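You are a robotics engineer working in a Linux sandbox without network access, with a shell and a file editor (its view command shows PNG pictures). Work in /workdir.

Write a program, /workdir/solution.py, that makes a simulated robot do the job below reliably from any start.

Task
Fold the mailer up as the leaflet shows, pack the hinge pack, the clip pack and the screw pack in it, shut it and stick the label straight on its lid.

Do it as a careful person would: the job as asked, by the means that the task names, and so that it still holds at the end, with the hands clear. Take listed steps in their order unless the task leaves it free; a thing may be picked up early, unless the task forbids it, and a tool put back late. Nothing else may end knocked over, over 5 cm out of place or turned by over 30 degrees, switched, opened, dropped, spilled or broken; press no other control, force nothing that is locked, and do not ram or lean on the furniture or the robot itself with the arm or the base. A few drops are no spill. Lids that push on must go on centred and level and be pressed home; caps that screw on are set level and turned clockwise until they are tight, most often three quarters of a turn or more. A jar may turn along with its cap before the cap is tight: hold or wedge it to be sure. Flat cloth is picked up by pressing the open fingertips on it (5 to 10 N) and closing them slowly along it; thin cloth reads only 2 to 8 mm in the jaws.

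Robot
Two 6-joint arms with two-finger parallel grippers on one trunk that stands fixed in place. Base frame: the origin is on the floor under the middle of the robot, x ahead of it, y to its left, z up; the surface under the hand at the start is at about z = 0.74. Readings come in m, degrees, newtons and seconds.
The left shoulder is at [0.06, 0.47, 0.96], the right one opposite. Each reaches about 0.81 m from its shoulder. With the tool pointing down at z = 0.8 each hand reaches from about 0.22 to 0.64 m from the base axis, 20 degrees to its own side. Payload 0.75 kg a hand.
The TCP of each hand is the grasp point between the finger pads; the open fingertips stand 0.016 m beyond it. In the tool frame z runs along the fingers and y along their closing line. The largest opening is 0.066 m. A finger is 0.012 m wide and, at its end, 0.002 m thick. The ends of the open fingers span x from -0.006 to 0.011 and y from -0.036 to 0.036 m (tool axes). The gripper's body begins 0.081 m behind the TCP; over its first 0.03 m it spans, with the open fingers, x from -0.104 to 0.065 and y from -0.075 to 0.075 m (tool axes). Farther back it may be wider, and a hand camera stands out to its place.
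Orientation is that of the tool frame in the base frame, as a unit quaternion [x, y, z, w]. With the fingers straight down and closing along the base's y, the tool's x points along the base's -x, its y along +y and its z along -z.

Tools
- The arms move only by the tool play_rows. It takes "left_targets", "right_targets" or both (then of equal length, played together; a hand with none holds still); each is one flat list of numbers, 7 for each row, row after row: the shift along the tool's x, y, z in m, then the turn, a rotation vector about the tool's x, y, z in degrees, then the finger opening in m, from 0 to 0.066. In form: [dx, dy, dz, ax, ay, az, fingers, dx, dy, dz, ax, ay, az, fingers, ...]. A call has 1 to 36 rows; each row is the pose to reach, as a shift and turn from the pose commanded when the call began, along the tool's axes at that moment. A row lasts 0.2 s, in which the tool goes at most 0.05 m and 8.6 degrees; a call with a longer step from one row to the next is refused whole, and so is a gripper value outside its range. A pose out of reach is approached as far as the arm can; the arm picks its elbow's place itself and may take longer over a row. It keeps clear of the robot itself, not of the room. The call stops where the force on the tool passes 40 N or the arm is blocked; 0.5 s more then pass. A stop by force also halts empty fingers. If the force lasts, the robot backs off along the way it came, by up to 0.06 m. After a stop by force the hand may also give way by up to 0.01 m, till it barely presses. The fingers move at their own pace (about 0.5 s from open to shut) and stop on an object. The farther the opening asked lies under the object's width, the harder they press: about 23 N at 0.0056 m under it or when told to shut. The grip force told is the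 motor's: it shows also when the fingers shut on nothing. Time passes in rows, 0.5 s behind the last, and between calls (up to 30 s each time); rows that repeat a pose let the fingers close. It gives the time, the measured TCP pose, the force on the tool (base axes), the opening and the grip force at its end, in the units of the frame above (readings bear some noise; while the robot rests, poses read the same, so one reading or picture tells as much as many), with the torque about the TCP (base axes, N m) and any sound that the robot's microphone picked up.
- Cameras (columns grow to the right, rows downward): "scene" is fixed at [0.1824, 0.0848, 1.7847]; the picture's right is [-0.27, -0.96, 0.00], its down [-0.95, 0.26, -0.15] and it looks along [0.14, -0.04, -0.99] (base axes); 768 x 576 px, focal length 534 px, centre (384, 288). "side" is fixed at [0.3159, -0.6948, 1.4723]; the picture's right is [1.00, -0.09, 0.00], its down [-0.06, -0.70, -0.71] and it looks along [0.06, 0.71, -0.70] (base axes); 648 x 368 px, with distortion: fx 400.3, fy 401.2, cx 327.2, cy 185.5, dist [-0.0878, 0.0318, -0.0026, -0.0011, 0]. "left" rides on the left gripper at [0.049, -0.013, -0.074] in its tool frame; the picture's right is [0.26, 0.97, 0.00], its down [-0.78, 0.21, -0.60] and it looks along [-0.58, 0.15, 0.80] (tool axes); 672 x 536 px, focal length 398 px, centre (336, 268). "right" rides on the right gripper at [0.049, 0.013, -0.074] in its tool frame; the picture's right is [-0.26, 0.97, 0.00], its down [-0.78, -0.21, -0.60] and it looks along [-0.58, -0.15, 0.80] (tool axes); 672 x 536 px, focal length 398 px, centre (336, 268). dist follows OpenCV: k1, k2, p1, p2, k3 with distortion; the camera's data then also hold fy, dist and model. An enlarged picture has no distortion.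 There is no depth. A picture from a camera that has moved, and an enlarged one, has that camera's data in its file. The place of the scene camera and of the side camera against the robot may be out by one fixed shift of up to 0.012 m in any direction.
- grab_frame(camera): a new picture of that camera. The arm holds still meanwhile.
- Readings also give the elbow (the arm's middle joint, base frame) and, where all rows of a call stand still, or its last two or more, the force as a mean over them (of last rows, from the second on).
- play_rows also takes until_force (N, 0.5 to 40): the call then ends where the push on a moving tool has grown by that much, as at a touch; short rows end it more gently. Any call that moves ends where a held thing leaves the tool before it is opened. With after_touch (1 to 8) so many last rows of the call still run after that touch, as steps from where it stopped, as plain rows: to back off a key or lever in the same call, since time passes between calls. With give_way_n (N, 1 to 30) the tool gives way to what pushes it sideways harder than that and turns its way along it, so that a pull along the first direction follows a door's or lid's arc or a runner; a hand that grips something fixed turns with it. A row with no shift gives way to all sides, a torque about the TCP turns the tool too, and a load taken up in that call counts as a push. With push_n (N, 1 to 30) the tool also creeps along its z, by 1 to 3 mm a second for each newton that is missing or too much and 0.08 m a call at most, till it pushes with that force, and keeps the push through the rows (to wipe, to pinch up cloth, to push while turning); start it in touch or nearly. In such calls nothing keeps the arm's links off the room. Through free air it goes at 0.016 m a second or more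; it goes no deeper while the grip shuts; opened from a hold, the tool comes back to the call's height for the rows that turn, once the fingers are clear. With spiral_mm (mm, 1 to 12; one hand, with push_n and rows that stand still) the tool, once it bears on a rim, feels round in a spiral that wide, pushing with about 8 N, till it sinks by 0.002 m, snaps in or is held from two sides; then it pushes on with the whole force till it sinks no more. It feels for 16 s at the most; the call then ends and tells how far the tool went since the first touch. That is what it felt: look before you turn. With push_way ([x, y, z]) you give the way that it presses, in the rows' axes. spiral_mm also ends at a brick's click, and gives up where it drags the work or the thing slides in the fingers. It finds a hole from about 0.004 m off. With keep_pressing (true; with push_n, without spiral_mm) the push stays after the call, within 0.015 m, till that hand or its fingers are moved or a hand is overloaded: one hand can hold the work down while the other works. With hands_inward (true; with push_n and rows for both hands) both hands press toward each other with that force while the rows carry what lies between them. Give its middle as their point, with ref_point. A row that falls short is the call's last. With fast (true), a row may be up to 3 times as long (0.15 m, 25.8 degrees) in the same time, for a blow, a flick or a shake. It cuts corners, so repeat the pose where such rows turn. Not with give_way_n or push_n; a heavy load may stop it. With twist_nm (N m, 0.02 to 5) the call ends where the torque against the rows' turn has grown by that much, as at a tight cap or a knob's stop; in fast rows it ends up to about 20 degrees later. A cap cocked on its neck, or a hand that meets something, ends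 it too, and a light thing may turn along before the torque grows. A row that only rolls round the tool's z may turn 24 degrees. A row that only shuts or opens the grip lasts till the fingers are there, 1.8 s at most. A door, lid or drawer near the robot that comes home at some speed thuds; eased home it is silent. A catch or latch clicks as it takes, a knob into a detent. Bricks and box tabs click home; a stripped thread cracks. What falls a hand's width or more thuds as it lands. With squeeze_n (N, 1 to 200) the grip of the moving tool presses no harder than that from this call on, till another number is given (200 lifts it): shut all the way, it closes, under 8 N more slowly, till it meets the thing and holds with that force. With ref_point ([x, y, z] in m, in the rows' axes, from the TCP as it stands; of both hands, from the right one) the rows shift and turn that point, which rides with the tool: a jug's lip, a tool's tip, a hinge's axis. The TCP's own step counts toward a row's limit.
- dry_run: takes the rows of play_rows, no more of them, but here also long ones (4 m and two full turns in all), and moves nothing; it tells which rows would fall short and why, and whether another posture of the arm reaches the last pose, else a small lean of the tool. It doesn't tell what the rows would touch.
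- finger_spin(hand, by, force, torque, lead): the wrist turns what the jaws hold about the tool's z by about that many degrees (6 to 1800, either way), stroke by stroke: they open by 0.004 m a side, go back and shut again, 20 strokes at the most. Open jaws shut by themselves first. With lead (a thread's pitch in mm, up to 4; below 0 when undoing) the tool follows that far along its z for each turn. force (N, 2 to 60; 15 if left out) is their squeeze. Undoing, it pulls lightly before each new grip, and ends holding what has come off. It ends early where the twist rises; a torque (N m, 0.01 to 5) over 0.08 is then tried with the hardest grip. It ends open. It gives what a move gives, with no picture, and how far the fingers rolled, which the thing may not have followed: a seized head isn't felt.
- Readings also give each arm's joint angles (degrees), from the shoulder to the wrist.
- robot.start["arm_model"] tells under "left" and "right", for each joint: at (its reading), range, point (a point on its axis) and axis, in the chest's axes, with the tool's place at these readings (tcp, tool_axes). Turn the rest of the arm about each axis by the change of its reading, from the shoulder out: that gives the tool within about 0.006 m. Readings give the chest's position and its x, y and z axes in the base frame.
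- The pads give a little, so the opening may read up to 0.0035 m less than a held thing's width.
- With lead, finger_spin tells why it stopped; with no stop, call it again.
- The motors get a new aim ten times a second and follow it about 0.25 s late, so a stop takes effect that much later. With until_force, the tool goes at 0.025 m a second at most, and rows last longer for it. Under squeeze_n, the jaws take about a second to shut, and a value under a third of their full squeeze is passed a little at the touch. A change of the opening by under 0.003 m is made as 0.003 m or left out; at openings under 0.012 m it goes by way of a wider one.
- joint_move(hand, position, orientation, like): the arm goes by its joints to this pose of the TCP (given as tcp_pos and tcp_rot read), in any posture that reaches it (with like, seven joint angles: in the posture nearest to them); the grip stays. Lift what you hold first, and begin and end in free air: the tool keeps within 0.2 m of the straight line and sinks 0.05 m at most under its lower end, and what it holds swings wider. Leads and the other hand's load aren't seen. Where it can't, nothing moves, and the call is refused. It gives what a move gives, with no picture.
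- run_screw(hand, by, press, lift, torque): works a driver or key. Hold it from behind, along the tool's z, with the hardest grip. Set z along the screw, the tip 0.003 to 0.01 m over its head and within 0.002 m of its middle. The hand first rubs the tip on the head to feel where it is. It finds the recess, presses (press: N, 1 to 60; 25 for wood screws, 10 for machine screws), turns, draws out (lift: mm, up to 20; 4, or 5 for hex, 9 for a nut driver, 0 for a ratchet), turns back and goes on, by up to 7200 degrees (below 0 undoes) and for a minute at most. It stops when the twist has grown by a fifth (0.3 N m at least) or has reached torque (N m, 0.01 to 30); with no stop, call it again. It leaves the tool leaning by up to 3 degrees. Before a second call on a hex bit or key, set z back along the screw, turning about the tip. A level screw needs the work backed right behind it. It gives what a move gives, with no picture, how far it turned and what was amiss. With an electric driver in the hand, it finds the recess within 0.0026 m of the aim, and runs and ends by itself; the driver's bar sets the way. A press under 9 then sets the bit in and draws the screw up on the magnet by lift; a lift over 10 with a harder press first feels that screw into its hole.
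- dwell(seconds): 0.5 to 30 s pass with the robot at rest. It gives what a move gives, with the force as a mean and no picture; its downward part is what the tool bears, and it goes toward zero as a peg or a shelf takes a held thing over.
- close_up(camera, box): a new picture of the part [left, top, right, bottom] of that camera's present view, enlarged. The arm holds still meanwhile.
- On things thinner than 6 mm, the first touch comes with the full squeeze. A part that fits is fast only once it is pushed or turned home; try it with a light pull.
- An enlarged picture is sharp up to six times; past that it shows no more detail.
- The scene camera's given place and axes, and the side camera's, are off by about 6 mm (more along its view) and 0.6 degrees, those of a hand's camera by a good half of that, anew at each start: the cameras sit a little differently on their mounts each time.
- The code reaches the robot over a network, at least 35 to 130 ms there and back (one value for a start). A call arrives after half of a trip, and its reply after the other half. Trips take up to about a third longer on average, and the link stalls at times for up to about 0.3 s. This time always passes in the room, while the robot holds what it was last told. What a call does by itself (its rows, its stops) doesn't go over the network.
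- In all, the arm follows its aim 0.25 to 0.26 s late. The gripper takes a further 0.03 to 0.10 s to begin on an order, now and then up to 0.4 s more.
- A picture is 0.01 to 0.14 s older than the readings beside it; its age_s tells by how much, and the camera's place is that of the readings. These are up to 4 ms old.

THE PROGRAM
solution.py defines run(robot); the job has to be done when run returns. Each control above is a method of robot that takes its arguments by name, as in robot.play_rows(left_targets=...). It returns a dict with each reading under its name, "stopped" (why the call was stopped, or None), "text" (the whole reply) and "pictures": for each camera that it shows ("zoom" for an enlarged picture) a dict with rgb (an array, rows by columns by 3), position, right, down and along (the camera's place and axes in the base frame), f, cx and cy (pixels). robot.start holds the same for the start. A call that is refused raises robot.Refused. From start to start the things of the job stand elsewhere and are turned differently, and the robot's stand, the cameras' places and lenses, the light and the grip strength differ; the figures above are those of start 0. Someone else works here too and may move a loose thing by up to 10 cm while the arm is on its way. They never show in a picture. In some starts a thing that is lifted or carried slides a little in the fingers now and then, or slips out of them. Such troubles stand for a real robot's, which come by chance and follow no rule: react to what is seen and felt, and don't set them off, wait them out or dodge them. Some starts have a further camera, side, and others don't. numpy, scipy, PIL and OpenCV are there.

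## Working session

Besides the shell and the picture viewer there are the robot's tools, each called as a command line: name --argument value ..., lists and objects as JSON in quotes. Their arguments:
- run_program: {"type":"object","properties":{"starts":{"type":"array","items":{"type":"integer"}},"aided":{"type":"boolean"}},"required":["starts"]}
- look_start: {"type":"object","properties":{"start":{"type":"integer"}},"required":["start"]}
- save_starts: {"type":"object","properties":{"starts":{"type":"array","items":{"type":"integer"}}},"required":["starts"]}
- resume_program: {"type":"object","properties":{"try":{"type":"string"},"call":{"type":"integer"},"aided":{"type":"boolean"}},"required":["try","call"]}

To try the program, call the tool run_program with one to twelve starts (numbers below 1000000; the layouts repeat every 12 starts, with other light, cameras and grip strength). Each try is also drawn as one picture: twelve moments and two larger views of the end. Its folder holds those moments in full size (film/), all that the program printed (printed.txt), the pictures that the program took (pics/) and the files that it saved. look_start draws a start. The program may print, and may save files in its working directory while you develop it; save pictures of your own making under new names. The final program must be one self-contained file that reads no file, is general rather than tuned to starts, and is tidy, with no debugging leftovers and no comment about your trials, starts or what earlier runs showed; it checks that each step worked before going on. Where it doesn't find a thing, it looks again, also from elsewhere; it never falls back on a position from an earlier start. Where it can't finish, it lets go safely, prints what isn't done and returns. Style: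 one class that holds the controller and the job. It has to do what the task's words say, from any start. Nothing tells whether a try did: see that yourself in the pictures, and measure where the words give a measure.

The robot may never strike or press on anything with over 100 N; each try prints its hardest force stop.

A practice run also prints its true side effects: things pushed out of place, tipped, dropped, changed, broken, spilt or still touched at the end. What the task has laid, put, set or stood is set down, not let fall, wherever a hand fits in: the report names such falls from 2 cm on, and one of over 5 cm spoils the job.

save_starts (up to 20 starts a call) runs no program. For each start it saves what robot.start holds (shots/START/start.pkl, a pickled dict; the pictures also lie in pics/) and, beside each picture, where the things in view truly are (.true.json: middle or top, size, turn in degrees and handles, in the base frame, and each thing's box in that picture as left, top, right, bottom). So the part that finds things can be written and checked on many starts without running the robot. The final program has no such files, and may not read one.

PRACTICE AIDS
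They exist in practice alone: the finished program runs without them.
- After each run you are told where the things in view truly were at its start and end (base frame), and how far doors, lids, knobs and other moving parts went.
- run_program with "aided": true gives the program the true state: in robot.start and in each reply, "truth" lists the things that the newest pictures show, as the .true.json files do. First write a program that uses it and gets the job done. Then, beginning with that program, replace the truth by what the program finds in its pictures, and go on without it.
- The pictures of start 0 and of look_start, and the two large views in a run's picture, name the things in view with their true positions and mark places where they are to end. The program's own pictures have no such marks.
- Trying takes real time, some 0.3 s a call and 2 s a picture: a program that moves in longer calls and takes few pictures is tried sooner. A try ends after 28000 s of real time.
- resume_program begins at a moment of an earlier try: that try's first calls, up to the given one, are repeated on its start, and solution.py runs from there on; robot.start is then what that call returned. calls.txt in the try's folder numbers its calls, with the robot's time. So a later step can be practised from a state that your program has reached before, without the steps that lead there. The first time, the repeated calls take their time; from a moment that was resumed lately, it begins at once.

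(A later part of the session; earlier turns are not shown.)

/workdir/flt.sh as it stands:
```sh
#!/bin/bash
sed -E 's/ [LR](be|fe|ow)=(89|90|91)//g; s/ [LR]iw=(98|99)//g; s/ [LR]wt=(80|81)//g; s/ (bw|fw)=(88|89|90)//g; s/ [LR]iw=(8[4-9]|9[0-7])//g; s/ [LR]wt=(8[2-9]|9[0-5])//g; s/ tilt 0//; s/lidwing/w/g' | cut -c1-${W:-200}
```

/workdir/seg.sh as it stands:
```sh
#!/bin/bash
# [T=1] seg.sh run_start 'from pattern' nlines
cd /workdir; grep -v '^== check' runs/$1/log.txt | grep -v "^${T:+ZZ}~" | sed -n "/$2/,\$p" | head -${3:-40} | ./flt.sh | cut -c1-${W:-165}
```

```bash
cd /workdir; cat src/e_fold.py
```

```text
    # ------------------------------------------------------------------ ways of folding
    def give(self, h, way):
        """How many mm the fingertips yield to each newton along that way."""
        axes, points, tip, _ = chain(h, self.goal[h])
        levers = np.cross(axes, tip - points) @ turn("z", self.yaw) @ way
        return (levers ** 2 / STIFFNESS).sum() / 1000

    def swing(self, h, stops, within=1.5, most=5):
        """Follows stops along a flap's arc, then pushes on along it till the fingertips are at the last one."""
        self.go(h, *stops, step=10)
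        way, push, more = unit(stops[-1][0] - stops[-2][0]), self.push[h], 0
        for _ in range(5):
            short = -self.lag(h) @ way
            if abs(short) < within or not -1.5 < more < most:
                break
            more = np.clip(more + 0.8 * short / self.give(h, way), -1.5, most)
            print('  more', round(short, 1), round(more, 1))
            self.go(h, (None, None, None, push + more * way), (None,))

    def stroke(self, h, panel, keys, angle, push=1):
        """The stop of a stroke at that angle of the panel's crease."""
        keys = A(keys, float)
        x, y, z, azimuth, pitch, roll, opening, force = (np.interp(angle, keys[:, 0], column) for column in keys.T[1:])
        point, tool = posed(h, (x, y, z), azimuth, pitch, roll)
        axes, shift, _ = panels({**self.folds, panel: angle})[panel]
        across = tool[:, 1] * np.sign(tool[2, 1])
        return axes @ point + shift + opening / 2 * across, tool, opening, push * force * axes[:, 2]

    def fold(self, h, panel, keys, start, end, step=5):
        """Takes a panel from its rest to that angle, holds it while the crease sets and lets it spring back."""
        self.swing(h, [self.stroke(h, panel, keys, a, np.clip((a - start) / 30, 0, 1))
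                       for a in np.linspace(start, end, 2 + int((end - start) / step))])
        self.call("dwell", seconds=9)
        self.show('held', h); self.ang()
        rest = SET * end
        self.go(h, *[self.stroke(h, panel, keys, a, max(0, a - rest) / (end - rest))
                     for a in np.arange(end, rest - 15, -8)], step=15)
        self.folds[panel] = rest
        if panel in ("front", "back") and end > 140:        # the flat ears were bent back on the side walls
            self.folds.update({(panel + " ear", side): -20.0 for side in (-1, 1)})

    def push_over(self, h, panel, keys, end, lead, step=5):
        """Folds a panel with shut fingers that come up behind it from `lead` away."""
        start = self.folds[panel] - 4
        place, tool, _, push = self.stroke(h, panel, keys, start)
        place = place - lead * unit(push)
        self.fly(**{h: (place - 70 * tool[:, 2], tool, 0)})
        self.go(h, (place,), step=20)
        self.settle(h, within=2.5)
        self.fold(h, panel, keys, start, end, step)
        self.back_off(h, 70)

    def crank(self, h, edge, tool, radius, angle, force, lift, aside=0):
        """Lifts a flat flap by its edge: the lower pad is pushed against it and takes it along on its arc."""
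        across = tool[:, 1] * np.sign(tool[2, 1])
        edge, inward = edge + 33 * across, unit(across * [1, 1, 0])
        self.fly(**{h: (edge - 9 * inward + 30 * UP, tool, 66)})
        self.go(h, (edge - 9 * inward + 6 * UP,), step=13)
        self.settle(h, within=1.2)
        self.go(h, (edge - 8 * inward,), (None, None, None, -4 * UP), step=3)
        foot = edge + self.lag(h)[2] * UP
        self.go(h, *[(foot - 8 * (1 - u) * inward, None, None, 3 * u * inward - 1.5 * UP) for u in (0.25, 0.5, 0.75, 1)])
        if self.lag(h) @ inward < -3:       # the tip has stuck on the table
            self.go(h, (foot + UP, None, None, 2 * inward), (None,), (foot,))
        self.go(h, (None, None, None, 3 * inward - 5 * UP), (None,))
        self.go(h, (None, None, None, force * (inward + aside) - 4 * UP), (None, None, None, force * (inward + aside)))
        met, top, stops = self.lag(h) @ inward, np.radians(angle), []
        if met > 9:
            raise Trouble("the finger missed a flap's edge")
        for a in np.r_[1.5 / radius, np.linspace(3 / radius, top, int(radius * top / 2.5))]:
            radial, along = np.cos(a) * inward - np.sin(a) * UP, np.cos(a) * UP + np.sin(a) * inward
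            stops.append((foot + (max(met, 0) + radius) * inward - radius * radial, None, None,
                          force * min(1, 1.75 - 1.5 * a) * (radial + aside) + lift * min(4 * a, 1) * along))
        self.swing(h, stops, within=3, most=2.5)
        print('crank', force, (foot - edge)[2].round(1), round(met, 1), self.lag(h))
        self.go(h, (None, None, None, 0 * UP), (self.aim(h)[0] * UP + (edge - 9 * inward) * [1, 1, 0],), step=15)

    def slip_under(self, h, place, tool, length):
        """Feels for the table and takes the lower finger that far inward under a raised edge, to that place."""
        start = place + [length * SIDE[h], 0, 0]
        self.fly(**{h: (start + [7 * SIDE[h], 0, 21], tool, 66)})
        self.go(h, (start + 7 * UP,), step=15)
        self.settle(h, within=1.5)
        self.go(h, (start,), (None, None, None, -3 * UP), step=4)
        clear = (self.lag(h)[2] + 2) * UP       # a tip that rubs on the table digs in
        self.go(h, (start + clear, None, None, 0 * UP), (place + clear, None, None, [-SIDE[h], 0, 0]), step=4)

    def back_off(self, h, length=60):
        """Draws a hand back along its fingers."""
        place, tool = self.aim(h)
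        self.go(h, (None, None, None, 0 * UP), (place - length * tool[:, 2],))

    # ------------------------------------------------------------------ the walls
    def lift_back(self, attempt):
        """Gets a finger under the left wing and turns lid and back wall up like a page."""
        if attempt == 2 or not self.folds["wing", -1]:
            self.press(22, right=(A([70, 180, 3.0]), pointing(170, 60)))
            self.crank("left", *posed("left", (132.7, 180, 0), 180, 82, 90), 45, 34, 4.5, 1.3)
            self.folds["wing", -1] = 14
            self.release("right")
        self.press(22, right=(A([25, -16, 6.0]), pointing(110, 55), 66))
        self.ang('cranked', 'left')
        place, tool = self.stroke("left", "back", PAGE, 0)[:2]
        self.slip_under("left", place + [-3, 0, -9], tool, 26)
        self.ang('under', 'left')
        self.fold("left", "back", PAGE, 0, 88)
        self.back_off("left")
        self.release("right")

    def crease_back(self, attempt):
        """Pushes the raised lid over from behind, so that the back wall is left standing."""
        self.press(22, right=(A([202, -10, 6.0]), pointing(180, 84, 180), 66))
        if self.folds["back"] < 66:
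            self.push_over("left", "back", BACK, 128, 7)
        self.push_over("left", "back", BACK_LOW, 151 + 2 * min(attempt, 2), 8)
        self.release("right")

    def raise_front(self, attempt):
        """Lifts the front wall by its edge if it lies flat, and pushes it over so that it is left standing."""
        self.press(22, right=(A([71, 22, 3.0]), pointing(174, 45, 93)))
        if self.folds["front"] < 15:
            self.crank("left", *posed("left", (-57, -109, 0), 90, 79, 90), 55, 45, 6.5, 2.4, A([0.1, 0, 0]))
            self.folds["front"] = 22
            self.ang('cranked')
        start = max(24, self.folds["front"] - 7)
        place, tool = self.stroke("left", "front", FRONT, start)[:2]
        self.fly(left=(place + [0, -13, 45], tool, 66))
        self.go("left", (place + [0, -13, 0],), step=15)
        self.settle("left")
        self.go("left", (place,), step=5)
        self.fold("left", "front", FRONT, start, 152 + 4 * (start > 66))
        self.go("left", (self.aim("left")[0] + [0, -5, 50],))
        self.release("right", up=15)

    def ears_in(self, h):
        return all(self.folds[name, SIDE[h]] > 72 for name in EARS) and min(self.folds["front"], self.folds["back"]) > 84

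    def fold_ears(self, h, attempt):
        """Pushes the ears of one end in, low down where their walls give least, and sets the walls upright again."""
        for name in EARS:
            ear = name, SIDE[h]
            if self.folds[ear] <= 72:
                self.push_over(h, ear, EARS[name], 149 + 4 * attempt, 10 if self.folds[ear] > 10 else 24, 8)
        for wall in NUDGE:
            if not self.locked or self.folds[wall] <= 84:
                self.nudge(h, wall)

    def nudge(self, h, wall):
        """Pushes a wall upright again; folding an ear leans it outward."""
        stops = [self.stroke(h, wall, NUDGE[wall], angle, 0.5) for angle in range(62, 101, 4)]
        place, tool = stops[0][:2]
        self.fly(**{h: (place - 60 * tool[:, 2], tool, 0)})
        self.go(h, *stops, (None,), (None,), step=15)
        self.show('nudged', h); self.ang()
        self.go(h, *[(*stop[:3], 0 * UP) for stop in stops[-3::-2]], step=15)
        self.back_off(h)

    def side_stops(self, h, keys):
        """The stops of a stroke across a side's creases."""
        stops = []
        for x, z, pitch, opening, push_x, push_z in keys:
            place, tool = posed(h, (x, -17, z), 180, pitch, -90)
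            tool = turn("x", 5) @ tool
            stops.append((place + opening / 2 * tool[:, 1] * np.sign(SIDE[h] * tool[0, 1]), tool, opening,
                          A([SIDE[h] * push_x, 0, push_z])))
        return stops

    def clear_of_feeder(self):
        """The nearest place for the mailer at which the right hand, low beside its end, keeps clear of the feeder."""
        place, tool = self.stroke("right", ("outer", 1), OUTER, 0)[:2]
        for where in RIGHT_WORK + np.outer(range(0, 81, 10), [0, 1]):
            if clearance((self.room - [*where, self.table]) @ turn("z", -90), place + [30, 0, 0], tool, 66) > 24:
                break
        print('aside', where)
        return where

    def raise_side(self, h, attempt):
        """Gets a finger under a side, stands it up and turns its top over the ears, so that both creases are set."""
        outer, top, inner = side_folds(SIDE[h], SIDE_STATES[0])
        if self.folds[outer] + self.folds[top] + self.folds[inner] < 22:
            self.crank(h, *posed(h, (212.7, -8, 0), 180, 82, -90), 59, 45, 4 + min(attempt, 2) / 2, 1.1)
        self.ang('cranked')
        self.slip_under(h, *self.stroke(h, outer, OUTER, 0)[:2], 30)
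        self.ang('under')
        self.go(h, *[self.stroke(h, outer, OUTER, angle) for angle in range(5, 91, 5)])
        self.ang('upright')
        self.folds[outer] = 90
        for angles in ((0, 12, 24, 36), (46, 56, 66, 76, 86)):
            self.swing(h, [self.stroke(h, top, TOP, angle) for angle in angles])
            self.ang('top')
        self.call("dwell", seconds=5)
        self.go(h, *[self.stroke(h, top, TOP, angle, 0) for angle in (70, 45)])
        self.go(h, (self.aim(h)[0] + [20 * SIDE[h], 0, 50],), step=15)
        self.folds.update(side_folds(SIDE[h], (50, 42, 18)))

    def roll_side(self, h, again):
        """Turns the inner wall over and down, and pinches it to the outer wall till its tabs are over the slots."""
        tip = spot(self.folds, ("inner", SIDE[h]), 212.7 * SIDE[h], 0)
        stops = self.side_stops(h, (ROLL_LOW if again and tip[2] < 78 and abs(tip[0]) < 100 else ROLL_HIGH) + ROLL)
        print('tip', tip)
        self.fly(**{h: stops[0][:3]})
        self.go(h, *stops[1:-4], step=7)
        self.ang('rolled')
        self.go(h, *stops[-4:], step=4)
        self.ang('down')
        for stop in self.side_stops(h, PINCH):
            self.go(h, stop, (None,), squeeze_n=20)
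        self.ang('pinched')
        self.go(h, (None, None, 0), (None,), squeeze_n=5)
        self.go(h, (None, None, 0, -16 * UP), *[(None,)] * 5)
        self.ang('pushed')
        self.go(h, (None, None, None, 0 * UP), (None,), (None, None, 30), (None,), (self.aim(h)[0] + 70 * UP,))
        self.folds.update({(name, SIDE[h]): 90.0 for name in ("front ear", "back ear", "outer", "top", "inner")})

    def lock_side(self, h, force):
        """Presses on a rolled wall so that its tabs click into the floor."""
        place, tool = posed(h, (93, -14, 60), 180, 80, -90)
        self.fly(**{h: (place + 22 * UP, turn("x", 5) @ tool, 0)})
        self.go(h, (place + 10 * UP,))
        self.settle(h, within=1.2)
        self.go(h, (place,), (place - 2 * UP, None, None, -force * UP), *[(None,)] * 4, step=4)
        self.ang('locked')
        self.release(h, up=60)

    def close_side(self, h, attempt):
        """Rolls a raised side over the ears and locks it; if its two tabs weren't heard, it is pressed once more."""
        standing = self.folds["outer", SIDE[h]] > 80
        self.locked.discard(SIDE[h])
        if not standing:
            self.clicks = 0
            for wall in () if self.locked else NUDGE:
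                self.nudge(h, wall)
            self.roll_side(h, attempt > 0)
        self.lock_side(h, 20 if standing else 15)
        print('clicks', self.clicks)
        if standing or self.clicks >= 2:
            self.locked.add(SIDE[h])
```

```bash
cd /workdir; cat src/b_ctl.py
```

```text
class Job:
    # ------------------------------------------------------------------ the arms
    def __init__(self, robot):
        self.robot, self.now = robot, robot.start
        self.todo = "placing the blank"                         # the step in hand
        self.table = TABLE
        self.origin, self.yaw = A([350, 0, TABLE]), -90.0       # the mailer's frame
        self.zero = {h: np.zeros(6) for h in HANDS}             # true less read joint angles
        self.mount = {h: np.zeros(6) for h in HANDS}            # true less told place of a hand camera
        self.scene_fix = np.zeros(6)
        self.shift = {h: np.zeros(3) for h in HANDS}            # true less told place of a shoulder
        self.wrist = {h: np.zeros(6) for h in HANDS}            # true less told seat of the fingers
        self.folds = dict.fromkeys(list(PANELS)[1:], 0.0)       # the angle of each crease
        self.room = ROOM                                        # points on other things, in the base frame
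        self.grip, self.bent = {h: 66.0 for h in HANDS}, {h: 1 for h in HANDS}
        self.sent, self.goal, self.way, self.trim, self.push = {}, {}, {}, {}, {}
        self.clicks = 0                                         # how many the microphone has picked up
        self.locked = set()                                     # sides whose tabs have clicked
        self.packs = {}                                         # each pack's foot, yaw and size as last seen
        self.laid = set()                                       # packs that a hand has set in the mailer
        self.adrift = set()                                     # hands whose command is not exactly known
        for h in HANDS:
            self.push[h] = np.zeros(3)
            self.rest(h)
        self.scene = View(robot.start["pictures"]["scene"])
        self.cast = {camera: self.colour_cast(View(robot.start["pictures"][camera])) for camera in ("scene", *HANDS)}

    def call(self, name, **arguments):
        try:
            reply = getattr(self.robot, name)(**arguments)
        except self.robot.Refused as refusal:
            raise Trouble(str(refusal)) from None
        if "left_tcp_pos" in reply:
            self.now = reply
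        self.clicks += sum(heard.count("click") for heard in re.findall("heard:.*", reply["text"]))
        return reply

    def reading(self, h):
        tool = Rotation.from_quat(self.now[h + "_tcp_rot"]).as_matrix()
        return 1000 * A(self.now[h + "_tcp_pos"]) + tool @ TIP, tool

    def joints(self, h):
        """The joint angles as read, refined by the finer reading of the tool's pose."""
        coarse = np.delete(A(self.now[h + "_joint angles"], float), 2)
        fine = inverse(h, *self.reading(h), np.copysign(1, coarse[4]))
        return fine if fine is not None and abs(fine - coarse).max() < 1 else coarse

    def opening(self, h):
        return 1000 * self.now[h + "_opening"]

    def stopped(self, h):
        """After a stop the robot commands the pose that it measured; an arm that rests on nothing has sagged since."""
        q = self.joints(h)
        self.sent[h] = forward(h, q - (self.push[h][2] > -10) * yielding(h, q, np.zeros(3))[0])
        self.adrift.add(h)

    def rest(self, h):
        """Takes the arm's present pose as its aim."""
        self.stopped(h)
        self.goal[h], self.way[h], self.trim[h], self.push[h] = self.joints(h), np.zeros(6), np.zeros(6), np.zeros(3)

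    def anchor(self, h):
        """Rows are relative; in free air, this gives the hand the command that it is thought to have."""
        place, tool = self.sent[h]
        self.call("joint_move", hand=h, position=((place - tool @ TIP) / 1000).tolist(),
                  orientation=Rotation.from_matrix(tool).as_quat().tolist(), like=np.insert(self.goal[h], 2, 0).tolist())
        self.adrift.discard(h)

    def rebend(self, h, bent):
        """Bends a wrist down (1) or up (-1), high over its own side of the table."""
        if self.bent[h] != bent:
            place = self.local([440, -330 * SIDE[h], self.table + 220])
            tools = {1: pointing(25 * SIDE[h] - self.yaw, 78), -1: pointing(10 * SIDE[h] - self.yaw, 28, 90 * SIDE[h])}
            self.fly(**{h: (place, tools[-bent])})
            self.bent[h] = bent
            q = self.goal[h] = self.solve(h, place, tools[bent])
            self.sent[h] = forward(h, q - yielding(h, q, np.zeros(3))[0])
            self.anchor(h)

    def world(self, place):
        return self.origin + A(place, float) @ turn("z", self.yaw).T

    def local(self, place):
        return (A(place, float) - self.origin) @ turn("z", self.yaw)

    def true_pose(self, h, q):
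        place, tool = forward(h, q + self.zero[h])
        return place + self.shift[h] + tool @ self.wrist[h][:3], tool @ rotation(self.wrist[h][3:])

    def pose_at(self, h, q):
        place, tool = self.true_pose(h, q)
        return self.local(place), turn("z", -self.yaw) @ tool

    def pose(self, h):
        """Where the fingertips truly are, in the mailer's frame."""
        return self.pose_at(h, self.joints(h))

    def aim(self, h):
        return self.pose_at(h, self.goal[h])

    def lag(self, h):
        return self.pose(h)[0] - self.aim(h)[0]

    def solve(self, h, place, tool):
        tool = turn("z", self.yaw) @ tool @ rotation(-self.wrist[h][3:])
        q = inverse(h, self.world(place) - self.shift[h] - tool @ self.wrist[h][:3], tool, self.bent[h])
        return None if q is None else q - self.zero[h]

    def reach(self, h, place, tool):
        """Joint angles for a pose; at the end of the arm's reach the tool leans a little, away from the shoulder."""
        lean = unit(np.cross(tool[:, 2], place - self.local([60, -470 * SIDE[h], 960])))
        for angle in np.arange(0, 12, 0.5):
            q = self.solve(h, place, rotation(angle * lean) @ tool)
            if q is not None:
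                return q
        raise Trouble(f"the {h} hand cannot reach {np.round(self.world(place))}")

    def easy(self, h, place, tool):
        """Whether a pose lies well within reach, with the wrist bent enough to be steered."""
        q = self.solve(h, place, tool)
        return q is not None and q[2] > 34 and abs(q[4]) > 24

    def path(self, h, stops, step=30, swing=6.5):
        """Rows (joints, opening, push) through stops of (place, tool axes, opening, push); None keeps one."""
        rows = []
        last = [*self.aim(h), self.grip[h], self.push[h]]
        for stop in stops:
            stop = list(stop) + [None] * 4
            new = [a if b is None else A(b, float) for a, b in zip(last, stop)]
            spin = rotvec(last[1].T @ new[1])
            n = int(np.ceil(max(1, norm(new[0] - last[0]) / step, norm(spin) / swing, norm(new[3] - last[3]) / 4) - 1e-3))
            for u in np.arange(1, n + 1) / n:
                q = self.reach(h, last[0] + u * (new[0] - last[0]), last[1] @ rotation(u * spin))
                rows.append((q, float(new[2]), last[3] + u * (new[3] - last[3])))
            last = new
        return rows

    @staticmethod
    def sweep(h, q0, q1):
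        """Joint angles, row by row, of a quick move through free air."""
        places, tools = zip(*(forward(h, q) for q in np.linspace(q0, q1, 11)))
        pace = max(norm(np.diff(places, axis=0)).max() / 72,
                   max(norm(rotvec(a.T @ b)) for a, b in zip(tools, tools[1:])) / 17)
        n = int(np.ceil(10 * pace)) + 1
        return [q0 + u * (q1 - q0) for u in (np.r_[0.5, np.arange(1.5, n - 1), n - 1] / (n - 1) if n > 1 else [1])]

    def obstacles(self, h, but=None):
        """Points on all that a hand has to keep clear of, but for the pack of that name."""
        card = np.vstack([DOTS[key] @ axes[:, :2].T + shift + 1.5 * axes[:, 2]
                          for key, (axes, shift, _) in panels(self.folds).items()])
        place, tool = self.aim(OTHER[h])
        return np.vstack([card[card[:, 2] > 6], place + HAND @ tool.T, self.local(self.room)]
                         + [self.local(self.pack_top(name)) for name in self.packs if name != but])

    def route(self, h, place, tool, grip=None, load=None):
        """Rows that take the arm by its joints to a pose, with a detour where the direct way is not clear."""
        grip = self.grip[h] if grip is None else grip
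        start, goal, points = self.goal[h], self.reach(h, place, tool), self.obstacles(h, load)
        width = max(grip, self.grip[h], self.opening(h))

        def near(q):
            place, tool = self.pose_at(h, q)
            ways = [(0, 0, 70), (0, -50, 90), (90 * SIDE[h], -30, 60), -90 * tool[:, 2], (0, -40, 170), (120 * SIDE[h], -60, 150)]
            ways = [(0, 0, 30), (70 * SIDE[h], 0, 10), (90 * SIDE[h], -60, 20), (0, -70, 20), *ways[:2]] if load else ways
            return [q] + [v for v in (self.solve(h, place + way, tool) for way in ways) if v is not None]

        def risk(q0, q1):
            count = 2 + int(abs(q1 - q0).max() / 3)
            poses = [self.pose_at(h, q) for q in np.linspace(q0, q1, count)[1:-1]]
            return sum(max(0, 22 - min(clearance(points, *pose, width, bool(load)), pose[0][2] + 5)) ** 2 / 20
                       for pose in poses) + abs(q1 - q0).max() / 30

        legs = [(start, goal)]
        if risk(start, goal) > abs(goal - start).max() / 30 + 3:
            outs, ins = ([(risk(q, v), v) for v in near(q)] for q in (start, goal))
            (_, out), (_, into) = min(product(outs, ins), key=lambda p: p[0][0] + p[1][0] + risk(p[0][1], p[1][1]))
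            legs = [(a, b) for a, b in ((start, out), (out, into), (into, goal)) if a is not b]
        rows = [q for a, b in legs for q in [*self.sweep(h, a, b), b]][:-1]
        return [(q, grip, np.zeros(3)) for q in rows]

    def play(self, plans, ways=None, resume=6, **options):
        """Plays rows for one hand or both, with each joint's sag and friction made up for."""
        count = max(map(len, plans.values()))
        for first in range(0, count, 36):
            targets = {}
            for h, plan in plans.items():
                origin, axes = self.sent[h]
                origin, targets[h + "_targets"] = origin - axes @ TIP, []
                for k in range(first, min(first + 36, count)):
                    q, self.grip[h], self.push[h] = plan[min(k, len(plan) - 1)]
                    self.way[h] = ways[h] if ways else np.clip(self.way[h] + (q - self.goal[h]) / 0.1, -1, 1)
                    self.goal[h] = q
                    sag, band = yielding(h, q, turn("z", self.yaw) @ self.push[h])
                    place, tool = self.sent[h] = forward(h, q - sag + band * self.way[h] + self.trim[h])
                    shift = (place - tool @ TIP - origin) @ axes / 1000
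                    targets[h + "_targets"] += [*map(float, shift), *map(float, rotvec(axes.T @ tool)),
                                                float(np.clip(self.grip[h] / 1000, 0, 0.066))]
            reply = self.call("play_rows", **targets, **options)
            if "held thing" in (reply["stopped"] or "") and resume:
                # Card that yields between the fingers is taken for a thing that slips: go on from there.
                done = first + int(re.search(r"row (\d+)", reply["stopped"])[1]) - 1
                for h in HANDS:
                    self.stopped(h)
                rest = {h: plans.get(h, [])[done:] or [(self.goal[h], self.grip[h], self.push[h])] for h in HANDS}
                return self.play(rest, resume=resume - 1, **options)
            astray = any(norm(self.lag(h)) > 35 + 5 * norm(self.push[h][:2]) for h in plans)
            if reply["stopped"] or "out of reach" in reply["text"] or astray:
                for h in HANDS if reply["stopped"] else plans:
                    self.rest(h)
                raise Trouble(reply["stopped"] or "a hand fell short of its way")

    def go(self, h, *stops, step=30, swing=6.5, **options):
        """Takes a hand through stops. If the other holds the mailer down, it takes up the sideways push."""
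        plans, other = {h: self.path(h, stops, step, swing)}, OTHER[h]
        if self.push[other][2] < -10:
            plans[other] = [(self.goal[other], self.grip[other], self.push[other] + 0.8 * (self.push[h] - push) * [1, 1, 0])
                            for *_, push in plans[h]]
        self.play(plans, **options)

    def fly(self, **poses):
        """Takes hands through free air to (place, tool axes[, opening])."""
        for h in poses:
            self.trim[h] = np.zeros(6)
        self.play({h: self.route(h, *pose) for h, pose in poses.items()}, fast=True)
        for h in self.adrift & set(poses):
            self.anchor(h)

    def settle(self, *hands, within=0.8):
        """Trims the command of hands in free air till they stand where they should."""
        for most in (16, 10, 8, 8):
            plans, ways = {}, {}
            for h in (h for h in hands if norm(self.lag(h)) > within):
                if norm(self.lag(h)) > most:
                    raise Trouble(f"something is in the {h} hand's way")
                error = self.goal[h] - self.joints(h)
                error *= abs(error) > [0.04, 0.04, 0.05, 0.1, 0.1, 0.3]
                back = (error != 0) & (error * self.way[h] <= 0)
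                self.trim[h] = self.trim[h] + np.clip(np.where(back, 0.5, 1) * error, -1, 1)
                plans[h], ways[h] = [(self.goal[h], self.grip[h], self.push[h])], np.where(back, np.sign(error), self.way[h])
            if not plans:
                break
            self.play(plans, ways)

    def park(self, *hands):
        """Takes hands up and aside, out of the scene camera's way."""
        for h in hands:
            self.rebend(h, 1)
        poses = {h: (self.local([300, -400 * SIDE[h], self.table + 230]), pointing(55 * SIDE[h] - self.yaw, 75)) for h in hands}
        if self.adrift or any(norm(self.aim(h)[0] - place) > 1 for h, (place, _) in poses.items()):
            self.fly(**poses)

    def venture(self, step):
        """Does a step; if it meets with trouble, says so and draws the hands back."""
        try:
            step()
        except Trouble as trouble:
            print(f"Trouble with {self.todo}: {trouble}")
            self.let_go()

    def let_go(self):
        """Takes all pushes off and draws the hands back from the work, the one that holds it down last."""
        for h in sorted(HANDS, key=lambda h: -self.push[h][2]):
            place, tool = self.aim(h)
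            ways = (-65 * tool[:, 2] + 10 * UP, 65 * UP, 30 * UP) if place[2] < 170 else ()
            for way in ways:
                try:
                    self.go(h, (None, None, None, 0 * UP), (None, None, min(66, self.opening(h) + 10)), (None,),
                            (place + way,), step=12)
                    break
                except Trouble:
                    place = self.aim(h)[0]
```

```bash
cd /workdir; T=1 W=170 ./seg.sh 114_start74 '===== the front wall 0' 100 | head -75
```

```text
===== the front wall 0 193 256.9
~ 195 t=261.9 r p=[ 12.3 -13.2  11.5] e=[-2.7 -1.2  0.5] F=[0. 0. 0.] op=0
~ 196 t=262.7 r p=[ 15.8 -11.8  11. ] e=[0.8 0.2 0. ] F=[0. 0. 0.] op=0
~ 197 t=263.5 r p=[ 15.8 -11.6  11.4] e=[0.8 0.4 0.4] F=[0. 0. 0.] op=0
~ 198 t=264.4 r p=[ 14.  -12.9  11.6] e=[-1.  -0.9  0.6] F=[0. 0. 0.] op=0
~ 199 t=265.2 r p=[ 15.7 -12.3  10.8] e=[ 0.7 -0.3 -0.2] F=[0. 0. 0.] op=0
~ 200 t=266.7 r p=[ 16.1 -13.7   2.6] e=[ 1.1 -1.7 -0.4] F=[  0.   0. -12.] op=0
~ 201 t=268.5 r p=[23.2 29.5  2.7] e=[ 1.9 -1.  -0.3] F=[  0.5   3.3 -12. ] op=0
~ 202 t=271.0 r p=[22.  32.2 32.6] e=[ 0.7  1.6 -0.4] F=[0. 0. 0.] op=10
     fit 0.996 [388.  -16.2] -88.8 front=4 back=46
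~ 206 t=277.3 r p=[72.5 19.1 10.7] e=[ 1.5 -2.9 -0.3] F=[0. 0. 0.] op=0
~ 207 t=278.1 r p=[70.  23.2 11.2] e=[-1.   1.2  0.2] F=[0. 0. 0.] op=0
~ 208 t=278.9 r p=[70.5 24.  12.5] e=[-0.5  2.   1.5] F=[0. 0. 0.] op=0
~ 209 t=279.8 r p=[70.8 21.8 11.1] e=[-0.2 -0.2  0.1] F=[0. 0. 0.] op=0
~ 210 t=281.8 r p=[71.4 21.6  1.6] e=[ 0.4 -0.4 -1.4] F=[  0.   0. -22.] op=0
~ 212 t=285.9 l p=[ 55.4 -91.1   9.4] e=[-1.6 -5.5 -2.9] F=[0. 0. 0.] op=66 | r p=[71.3 21.7  1.6] e=[ 0.3 -0.3 -1.4] F=[  0.   0. -22.] op=0
~ 213 t=286.7 l p=[ 61.3 -78.9  19.7] e=[4.3 6.7 7.4] F=[0. 0. 0.] op=66 | r p=[71.3 21.7  1.6] e=[ 0.3 -0.3 -1.4] F=[  0.   0. -22.] op=0
Trouble with the front wall: something is in the left hand's way
~ 214 t=289.4 l p=[ 57.6 -93.9  88.9] e=[0.6 4.1 2.8] F=[0. 0. 0.] op=66 | r p=[71.3 21.7  1.6] e=[ 0.3 -0.3 -1.4] F=[  0.   0. -22.] op=0
~ 215 t=293.2 r p=[117.2  16.9  57. ] e=[ 0.5 -0.3 -2. ] F=[0. 0. 0.] op=10
     fit 0.996 [390.7 -15.2] -88.8 front=4 back=45
===== the front wall 1 217 296.2
~ 219 t=300.6 r p=[70.7 20.9 10.2] e=[-0.3 -1.1 -0.8] F=[0. 0. 0.] op=0
~ 220 t=301.5 r p=[71.6 22.9  9.7] e=[ 0.6  0.9 -1.3] F=[0. 0. 0.] op=0
~ 221 t=302.4 r p=[69.7 22.4 13.4] e=[-1.3  0.4  2.4] F=[0. 0. 0.] op=0
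~ 222 t=303.2 r p=[70.2 21.  10. ] e=[-0.8 -1.  -1. ] F=[0. 0. 0.] op=0
~ 223 t=304.1 r p=[71.2 22.4 10.7] e=[ 0.2  0.4 -0.3] F=[0. 0. 0.] op=0
~ 224 t=306.1 r p=[73.5 21.9  1.6] e=[ 2.5 -0.1 -1.4] F=[  0.   0. -22.] op=0
~ 226 t=310.1 l p=[ 57.6 -88.   11.8] e=[ 0.6 -2.4 -0.4] F=[0. 0. 0.] op=66 | r p=[73.4 21.9  1.7] e=[ 2.4 -0.1 -1.3] F=[  0.   0. -22.] op=0
~ 227 t=310.9 l p=[ 56.5 -83.7  10. ] e=[-0.5  1.9 -2.3] F=[0. 0. 0.] op=66 | r p=[73.4 21.9  1.7] e=[ 2.4 -0.1 -1.3] F=[  0.   0. -22.] op=0
~ 228 t=311.9 l p=[ 57.  -82.5  14.3] e=[-0.   3.2  2. ] F=[0. 0. 0.] op=66 | r p=[73.4 21.9  1.7] e=[ 2.4 -0.1 -1.3] F=[  0.   0. -22.] op=0
~ 229 t=312.9 l p=[ 56.8 -87.2  11.9] e=[-0.2 -1.6 -0.4] F=[0. 0. 0.] op=66 | r p=[73.4 21.9  1.7] e=[ 2.4 -0.1 -1.3] F=[  0.   0. -22.] op=0
~ 230 t=313.7 l p=[ 57.7 -87.3  13.7] e=[ 0.7 -1.7  1.4] F=[0. 0. 0.] op=66 | r p=[73.4 21.9  1.7] e=[ 2.4 -0.1 -1.3] F=[  0.   0. -22.] op=0
~ 231 t=315.1 l p=[ 58.1 -87.3   5.3] e=[ 1.1 -2.7 -1. ] F=[ 0.  0. -4.] op=66 | r p=[73.4 21.9  1.7] e=[ 2.4 -0.1 -1.3] F=[  0.   0. -22.] op=0
~ 232 t=316.6 l p=[ 56.3 -76.9   6.1] e=[-0.7 -0.3  0.8] F=[ 0.   3.  -1.5] op=66 | r p=[73.4 21.9  1.7] e=[ 2.4 -0.1 -1.3] F=[ -0.   -2.4 -22. ] op=0
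~ 233 t=317.6 l p=[ 56.4 -76.9   6.2] e=[-0.6 -0.3  0.9] F=[ 0.  3. -5.] op=66 | r p=[73.4 21.9  1.7] e=[ 2.4 -0.1 -1.3] F=[ -0.   -2.4 -22. ] op=0
~ 234 t=318.7 l p=[ 57.5 -76.4   7. ] e=[0.5 0.2 1.7] F=[0.7 6.5 0. ] op=66 | r p=[73.6 22.   1.6] e=[ 2.6 -0.  -1.4] F=[ -0.5  -5.2 -22. ] op=0
~ 235 t=322.9 l p=[ 35.9 -14.8  48.6] e=[-21.1  45.6   4.4] F=[ 0.4  4.3 -0.9] op=66 | r p=[74.  21.7  1.8] e=[ 3.  -0.3 -1.2] F=[ -0.3  -3.5 -22. ] op=0
  more -34.7 -1.5
~ 236 t=324.0 l p=[ 40.8 -25.8  46.1] e=[-16.2  34.5   1.9] F=[ 0.4  3.3 -2. ] op=66 | r p=[74.  21.8  1.8] e=[ 3.  -0.2 -1.2] F=[ -0.3  -2.6 -22. ] op=0
crank 6.5 -1.0 0.2 [-16.2   34.55   1.89]
~ 237 t=325.2 l p=[ 58.4 -86.3  42.8] e=[ 1.4 -0.7 -1.4] F=[0. 0. 0.] op=66 | r p=[74.1 21.9  1.7] e=[ 3.1 -0.1 -1.3] F=[ -0.  -0. -22.] op=0
~ 239 t=327.5 l p=[ 21.1 -76.7  11.1] e=[-3.4  2.5  0.4] F=[0. 0. 0.] op=66 | r p=[74.3 21.9  1.6] e=[ 3.3 -0.1 -1.4] F=[ -0.  -0. -22.] op=0
~ 240 t=328.4 l p=[ 22.9 -79.9   7.6] e=[-1.7 -0.6 -3. ] F=[0. 0. 0.] op=66 | r p=[74.3 21.9  1.6] e=[ 3.3 -0.1 -1.4] F=[ -0.  -0. -22.] op=0
~ 241 t=329.2 l p=[ 26.2 -79.3  12.2] e=[ 1.6 -0.   1.5] F=[0. 0. 0.] op=66 | r p=[74.3 21.9  1.7] e=[ 3.3 -0.1 -1.3] F=[ -0.  -0. -22.] op=0
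~ 242 t=330.0 l p=[ 25.9 -80.1  10.4] e=[ 1.3 -0.8 -0.3] F=[0. 0. 0.] op=66 | r p=[74.3 21.9  1.7] e=[ 3.3 -0.1 -1.3] F=[ -0.  -0. -22.] op=0
~ 243 t=330.9 l p=[ 24.9 -80.1  11.2] e=[ 0.4 -0.8  0.5] F=[0. 0. 0.] op=66 | r p=[74.3 21.9  1.7] e=[ 3.3 -0.1 -1.3] F=[ -0.  -0. -22.] op=0
~ 244 t=332.1 l p=[ 25.4 -75.5   9.8] e=[ 0.9 -9.2 -0.8] F=[0. 0. 0.] op=66 | r p=[74.4 21.9  1.6] e=[ 3.4 -0.1 -1.4] F=[ -0.  -0. -22.] op=0
~ 245 t=338.2 l p=[26.  20.1 31.7] e=[-9.4 11.9 -4.4] F=[ 0.   1.6 -3. ] op=66 | r p=[74.3 21.8  1.7] e=[ 3.3 -0.2 -1.3] F=[ -0.   -1.3 -22. ] op=0
  more -9.0 -1.5
~ 246 t=339.3 l p=[27.  19.7 32.2] e=[-8.4 11.6 -3.9] F=[-0.2  0.8 -1.7] op=66 | r p=[74.3 21.8  1.7] e=[ 3.3 -0.2 -1.3] F=[  0.2  -0.6 -22. ] op=0
held t=348.9 l p=[28.4 19.3 32.7] err=[-7.  11.1 -3.4] rot=[0.4 0.4 0.8] op=66.0
~ 248 t=351.6 l p=[ 25.  -29.   45.9] e=[-0.6  0.6  1.4] F=[0. 0. 0.] op=66 | r p=[74.4 21.8  1.7] e=[ 3.4 -0.2 -1.3] F=[ -0.  -0. -22.] op=0
~ 249 t=352.6 l p=[ 26.7 -35.6  96.6] e=[ 1.1 -1.   2.1] F=[0. 0. 0.] op=66 | r p=[74.4 21.8  1.7] e=[ 3.4 -0.2 -1.3] F=[ -0.  -0. -22.] op=0
~ 250 t=355.3 r p=[71.8 23.4 20.3] e=[0.8 1.4 2.3] F=[0. 0. 0.] op=10
     fit 0.938 [394.7 -14.6] -89.3 front=9 back=46
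===== the front wall 2 252 358.0
~ 254 t=362.5 r p=[72.9 20.5 10.2] e=[ 1.9 -1.5 -0.8] F=[0. 0. 0.] op=0
~ 255 t=363.4 r p=[71.5 23.  10.4] e=[ 0.5  1.  -0.6] F=[0. 0. 0.] op=0
~ 256 t=364.3 r p=[70.2 22.8 11. ] e=[-0.8  0.8  0. ] F=[0. 0. 0.] op=0
~ 257 t=365.1 r p=[69.8 23.  12.2] e=[-1.2  1.   1.2] F=[0. 0. 0.] op=0
~ 258 t=365.9 r p=[70.8 22.3 11.5] e=[-0.2  0.3  0.5] F=[0. 0. 0.] op=0
~ 259 t=368.0 r p=[72.8 22.4  1.5] e=[ 1.8  0.4 -1.5] F=[  0.   0. -22.] op=0
~ 261 t=372.0 l p=[ 57.6 -89.5  10.3] e=[ 0.6 -3.9 -2. ] F=[0. 0. 0.] op=66 | r p=[72.7 22.4  1.5] e=[ 1.7  0.4 -1.5] F=[  0.   0. -22.] op=0
~ 262 t=372.8 l p=[ 54.9 -84.1  11.7] e=[-2.1  1.6 -0.6] F=[0. 0. 0.] op=66 | r p=[72.7 22.4  1.5] e=[ 1.7  0.4 -1.5] F=[  0.   0. -22.] op=0
~ 263 t=373.6 l p=[ 56.7 -85.6  12.5] e=[-0.3  0.   0.2] F=[0. 0. 0.] op=66 | r p=[72.7 22.4  1.5] e=[ 1.7  0.4 -1.5] F=[  0.   0. -22.] op=0
~ 264 t=375.1 l p=[ 58.3 -86.3   5.2] e=[ 1.3 -1.7 -1.1] F=[ 0.  0. -4.] op=66 | r p=[72.8 22.4  1.5] e=[ 1.8  0.4 -1.5] F=[  0.   0. -22.] op=0
~ 265 t=376.5 l p=[ 57.1 -75.    6. ] e=[0.1 1.6 0.8] F=[ 0.   3.  -1.5] op=66 | r p=[72.6 22.5  1.6] e=[ 1.6  0.5 -1.4] F=[ -0.   -2.4 -22. ] op=0
~ 266 t=377.6 l p=[ 57.3 -75.    6.1] e=[0.3 1.6 0.8] F=[ 0.  3. -5.] op=66 | r p=[72.7 22.5  1.5] e=[ 1.7  0.5 -1.5] F=[ -0.   -2.4 -22. ] op=0
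~ 267 t=378.6 l p=[ 58.5 -74.8   7.1] e=[1.5 1.8 1.9] F=[0.7 6.5 0. ] op=66 | r p=[72.7 22.5  1.5] e=[ 1.7  0.5 -1.5] F=[ -0.5  -5.2 -22. ] op=0
~ 268 t=382.8 l p=[ 43.6 -32.7  42.1] e=[-13.4  26.   -2. ] F=[ 0.4  4.3 -0.9] op=66 | r p=[73.1 22.2  1.6] e=[ 2.1  0.2 -1.4] F=[ -0.3  -3.5 -22. ] op=0
  more -16.6 -1.5
~ 269 t=384.0 l p=[ 44.1 -36.8  40.1] e=[-12.9  21.9  -4. ] F=[ 0.4  3.3 -2. ] op=66 | r p=[73.2 22.3  1.6] e=[ 2.2  0.3 -1.4] F=[ -0.3  -2.6 -22. ] op=0
crank 6.5 -1.1 1.8 [-12.93  21.91  -4.  ]
~ 270 t=385.2 l p=[ 58.3 -86.1  42.9] e=[ 1.3 -0.5 -1.2] F=[0. 0. 0.] op=66 | r p=[73.4 22.3  1.5] e=[ 2.4  0.3 -1.5] F=[ -0.  -0. -22.] op=0
```

```bash
cd /workdir; ls runs/114_start74/ runs/114_start74/pics | tr '\n' ' ' | cut -c1-3000; grep -n 'pack' runs/114_start74/log.txt | head -20
```

```text
runs/114_start74/: calls.txt ck_end.pkl ck_pressing_the_label_down0.pkl ck_raising_the_lid0.pkl ck_shutting_the_lid0.pkl ck_the_back_wall0.pkl ck_the_clip_pack0.pkl ck_the_front_wall0.pkl ck_the_front_wall1.pkl ck_the_front_wall2.pkl ck_the_hinge_pack0.pkl ck_the_label0.pkl ck_the_left_ears0.pkl ck_the_left_inner_wall0.pkl ck_the_left_side_wall0.pkl ck_the_left_side_wall1.pkl ck_the_left_side_wall2.pkl ck_the_left_side_wall3.pkl ck_the_left_wing0.pkl ck_the_right_ears0.pkl ck_the_right_inner_wall0.pkl ck_the_right_side_wall0.pkl ck_the_right_wing0.pkl ck_the_screw_pack0.pkl ck_the_tuck_flap0.pkl film film.png g001_look.pkl g002_look.pkl g003_look.pkl g004_look.pkl g005_look.pkl g006_look.pkl g007_look.pkl g008_look.pkl g009_look.pkl g010_look.pkl g011_look.pkl g012_look.pkl g013_look.pkl g014_look.pkl g015_look.pkl g016_look.pkl g017_look.pkl g018_look.pkl g019_look.pkl g020_look.pkl g021_look.pkl g022_look.pkl g023_look.pkl g024_look.pkl g025_look.pkl g026_look.pkl g027_look.pkl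 g028_look.pkl g029_look.pkl g030_look.pkl g031_look.pkl g032_look.pkl g033_look.pkl g034_look.pkl g035_look.pkl g036_look.pkl g037_look.pkl g038_look.pkl log.txt pics printed.txt s001_look.png s002_look.png s003_look.png s004_look.png s005_look.png s006_look.png s007_look.png s008_look.png s009_look.png s010_look.png s011_look.png s012_look.png s013_look.png s014_look.png s015_look.png s016_look.png s017_look.png s018_look.png s019_look.png s020_look.png s021_look.png s022_look.png s023_look.png s024_look.png s025_look.png s026_look.png s027_look.png s028_look.png s029_look.png s030_look.png s031_look.png s032_look.png s033_look.png s034_look.png s035_look.png s036_look.png s037_look.png s038_look.png s039_end_scene.png solution.py  runs/114_start74/pics: 000_left.json 000_left.png 000_right.json 000_right.png 000_scene.json 000_scene.png 000_side.json 000_side.png 004_scene.json 004_scene.png 005_zoom.json 005_zoom.png 008_left.json 008_left.png 012_left.json 012_left.png 015_left.json 015_left.png 019_left.json 019_left.png 022_left.json 022_left.png 026_left.json 026_left.png 029_left.json 029_left.png 033_left.json 033_left.png 038_right.json 038_right.png 041_right.json 041_right.png 045_right.json 045_right.png 048_right.json 048_right.png 052_right.json 052_right.png 055_right.json 055_right.png 059_right.json 059_right.png 062_right.json 062_right.png 065_scene.json 065_scene.png 066_zoom.json 066_zoom.png 084_scene.json 084_scene.png 085_zoom.json 085_zoom.png 102_scene.json 102_scene.png 103_zoom.json 103_zoom.png 106_left.json 106_left.png 110_left.json 110_left.png 113_left.json 113_left.png 117_left.json 117_left.png 120_left.json 120_left.png 124_left.json 124_left.png 127_left.json 127_left.png 130_left.json 130_left.png 135_right.json 135_right.png 139_right.json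 139_right.png 142_right.json 142_right.png 146_right.json 146_right.png 149_right.json 149_right.png 152_right.json 152_right.png 156_right.json 156_right.png 159_right.json 159_right.png 161_sce
28:locate hinge pack (array([577.39, 422.06, 739.67]), np.float64(56.46076821332471), array([70, 42, 17])) 6.741395478565105
29:locate clip pack (array([495.61, 290.44, 739.67]), np.float64(142.10144402512364), array([70, 36, 17])) 6.700130961283275
30:locate screw pack (array([389.69, 271.74, 739.67]), np.float64(107.91593383485696), array([55, 36, 17])) 8.481391078256465
534:locate hinge pack (array([577.38, 422.06, 739.67]), np.float64(56.48931235569786), array([70, 42, 17])) 6.683306115232729
535:===== the hinge pack 0 640 1187.9
536:== checkpoint the_hinge_pack0 call 640 t=1187.9
537:seen hinge pack (array([578.06, 421.93, 739.67]), np.float64(56.499974615662154), array([70, 42, 17])) 5.982108733021226 [ 0.68 -0.13  0.  ]
553:locate hinge pack (array([390.52,  -3.11, 739.67]), np.float64(3.978384470097227), array([70, 42, 17])) 31.115298019859903
554:locate clip pack (array([495.58, 290.42, 739.67]), np.float64(142.04178085327254), array([70, 36, 17])) 6.406150742051562
555:===== the clip pack 0 664 1225.9
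556:== checkpoint the_clip_pack0 call 664 t=1225.9
557:seen clip pack (array([496.28, 290.4 , 739.67]), np.float64(142.2231394233345), array([70, 36, 17])) 7.808162784206626 [ 0.7  -0.02  0.  ]
572:locate clip pack (array([383.61,  91.96, 739.67]), np.float64(3.5506826491896097), array([70, 36, 17])) 30.886531131086382
573:locate screw pack (array([402.59, 259.22, 739.67]), np.float64(111.23817708389468), array([55, 36, 17])) 7.52670586810974
574:===== the screw pack 0 688 1265.8
575:== checkpoint the_screw_pack0 call 688 t=1265.8
576:seen screw pack (array([402.21, 259.58, 739.67]), np.float64(111.74457119461928), array([55, 36, 17])) 6.25671765071578 [-0.38  0.36  0.  ]
590:locate screw pack (array([387.51,  46.31, 739.67]), np.float64(4.134117360693777), array([55, 36, 17])) 5.737333544464546
```

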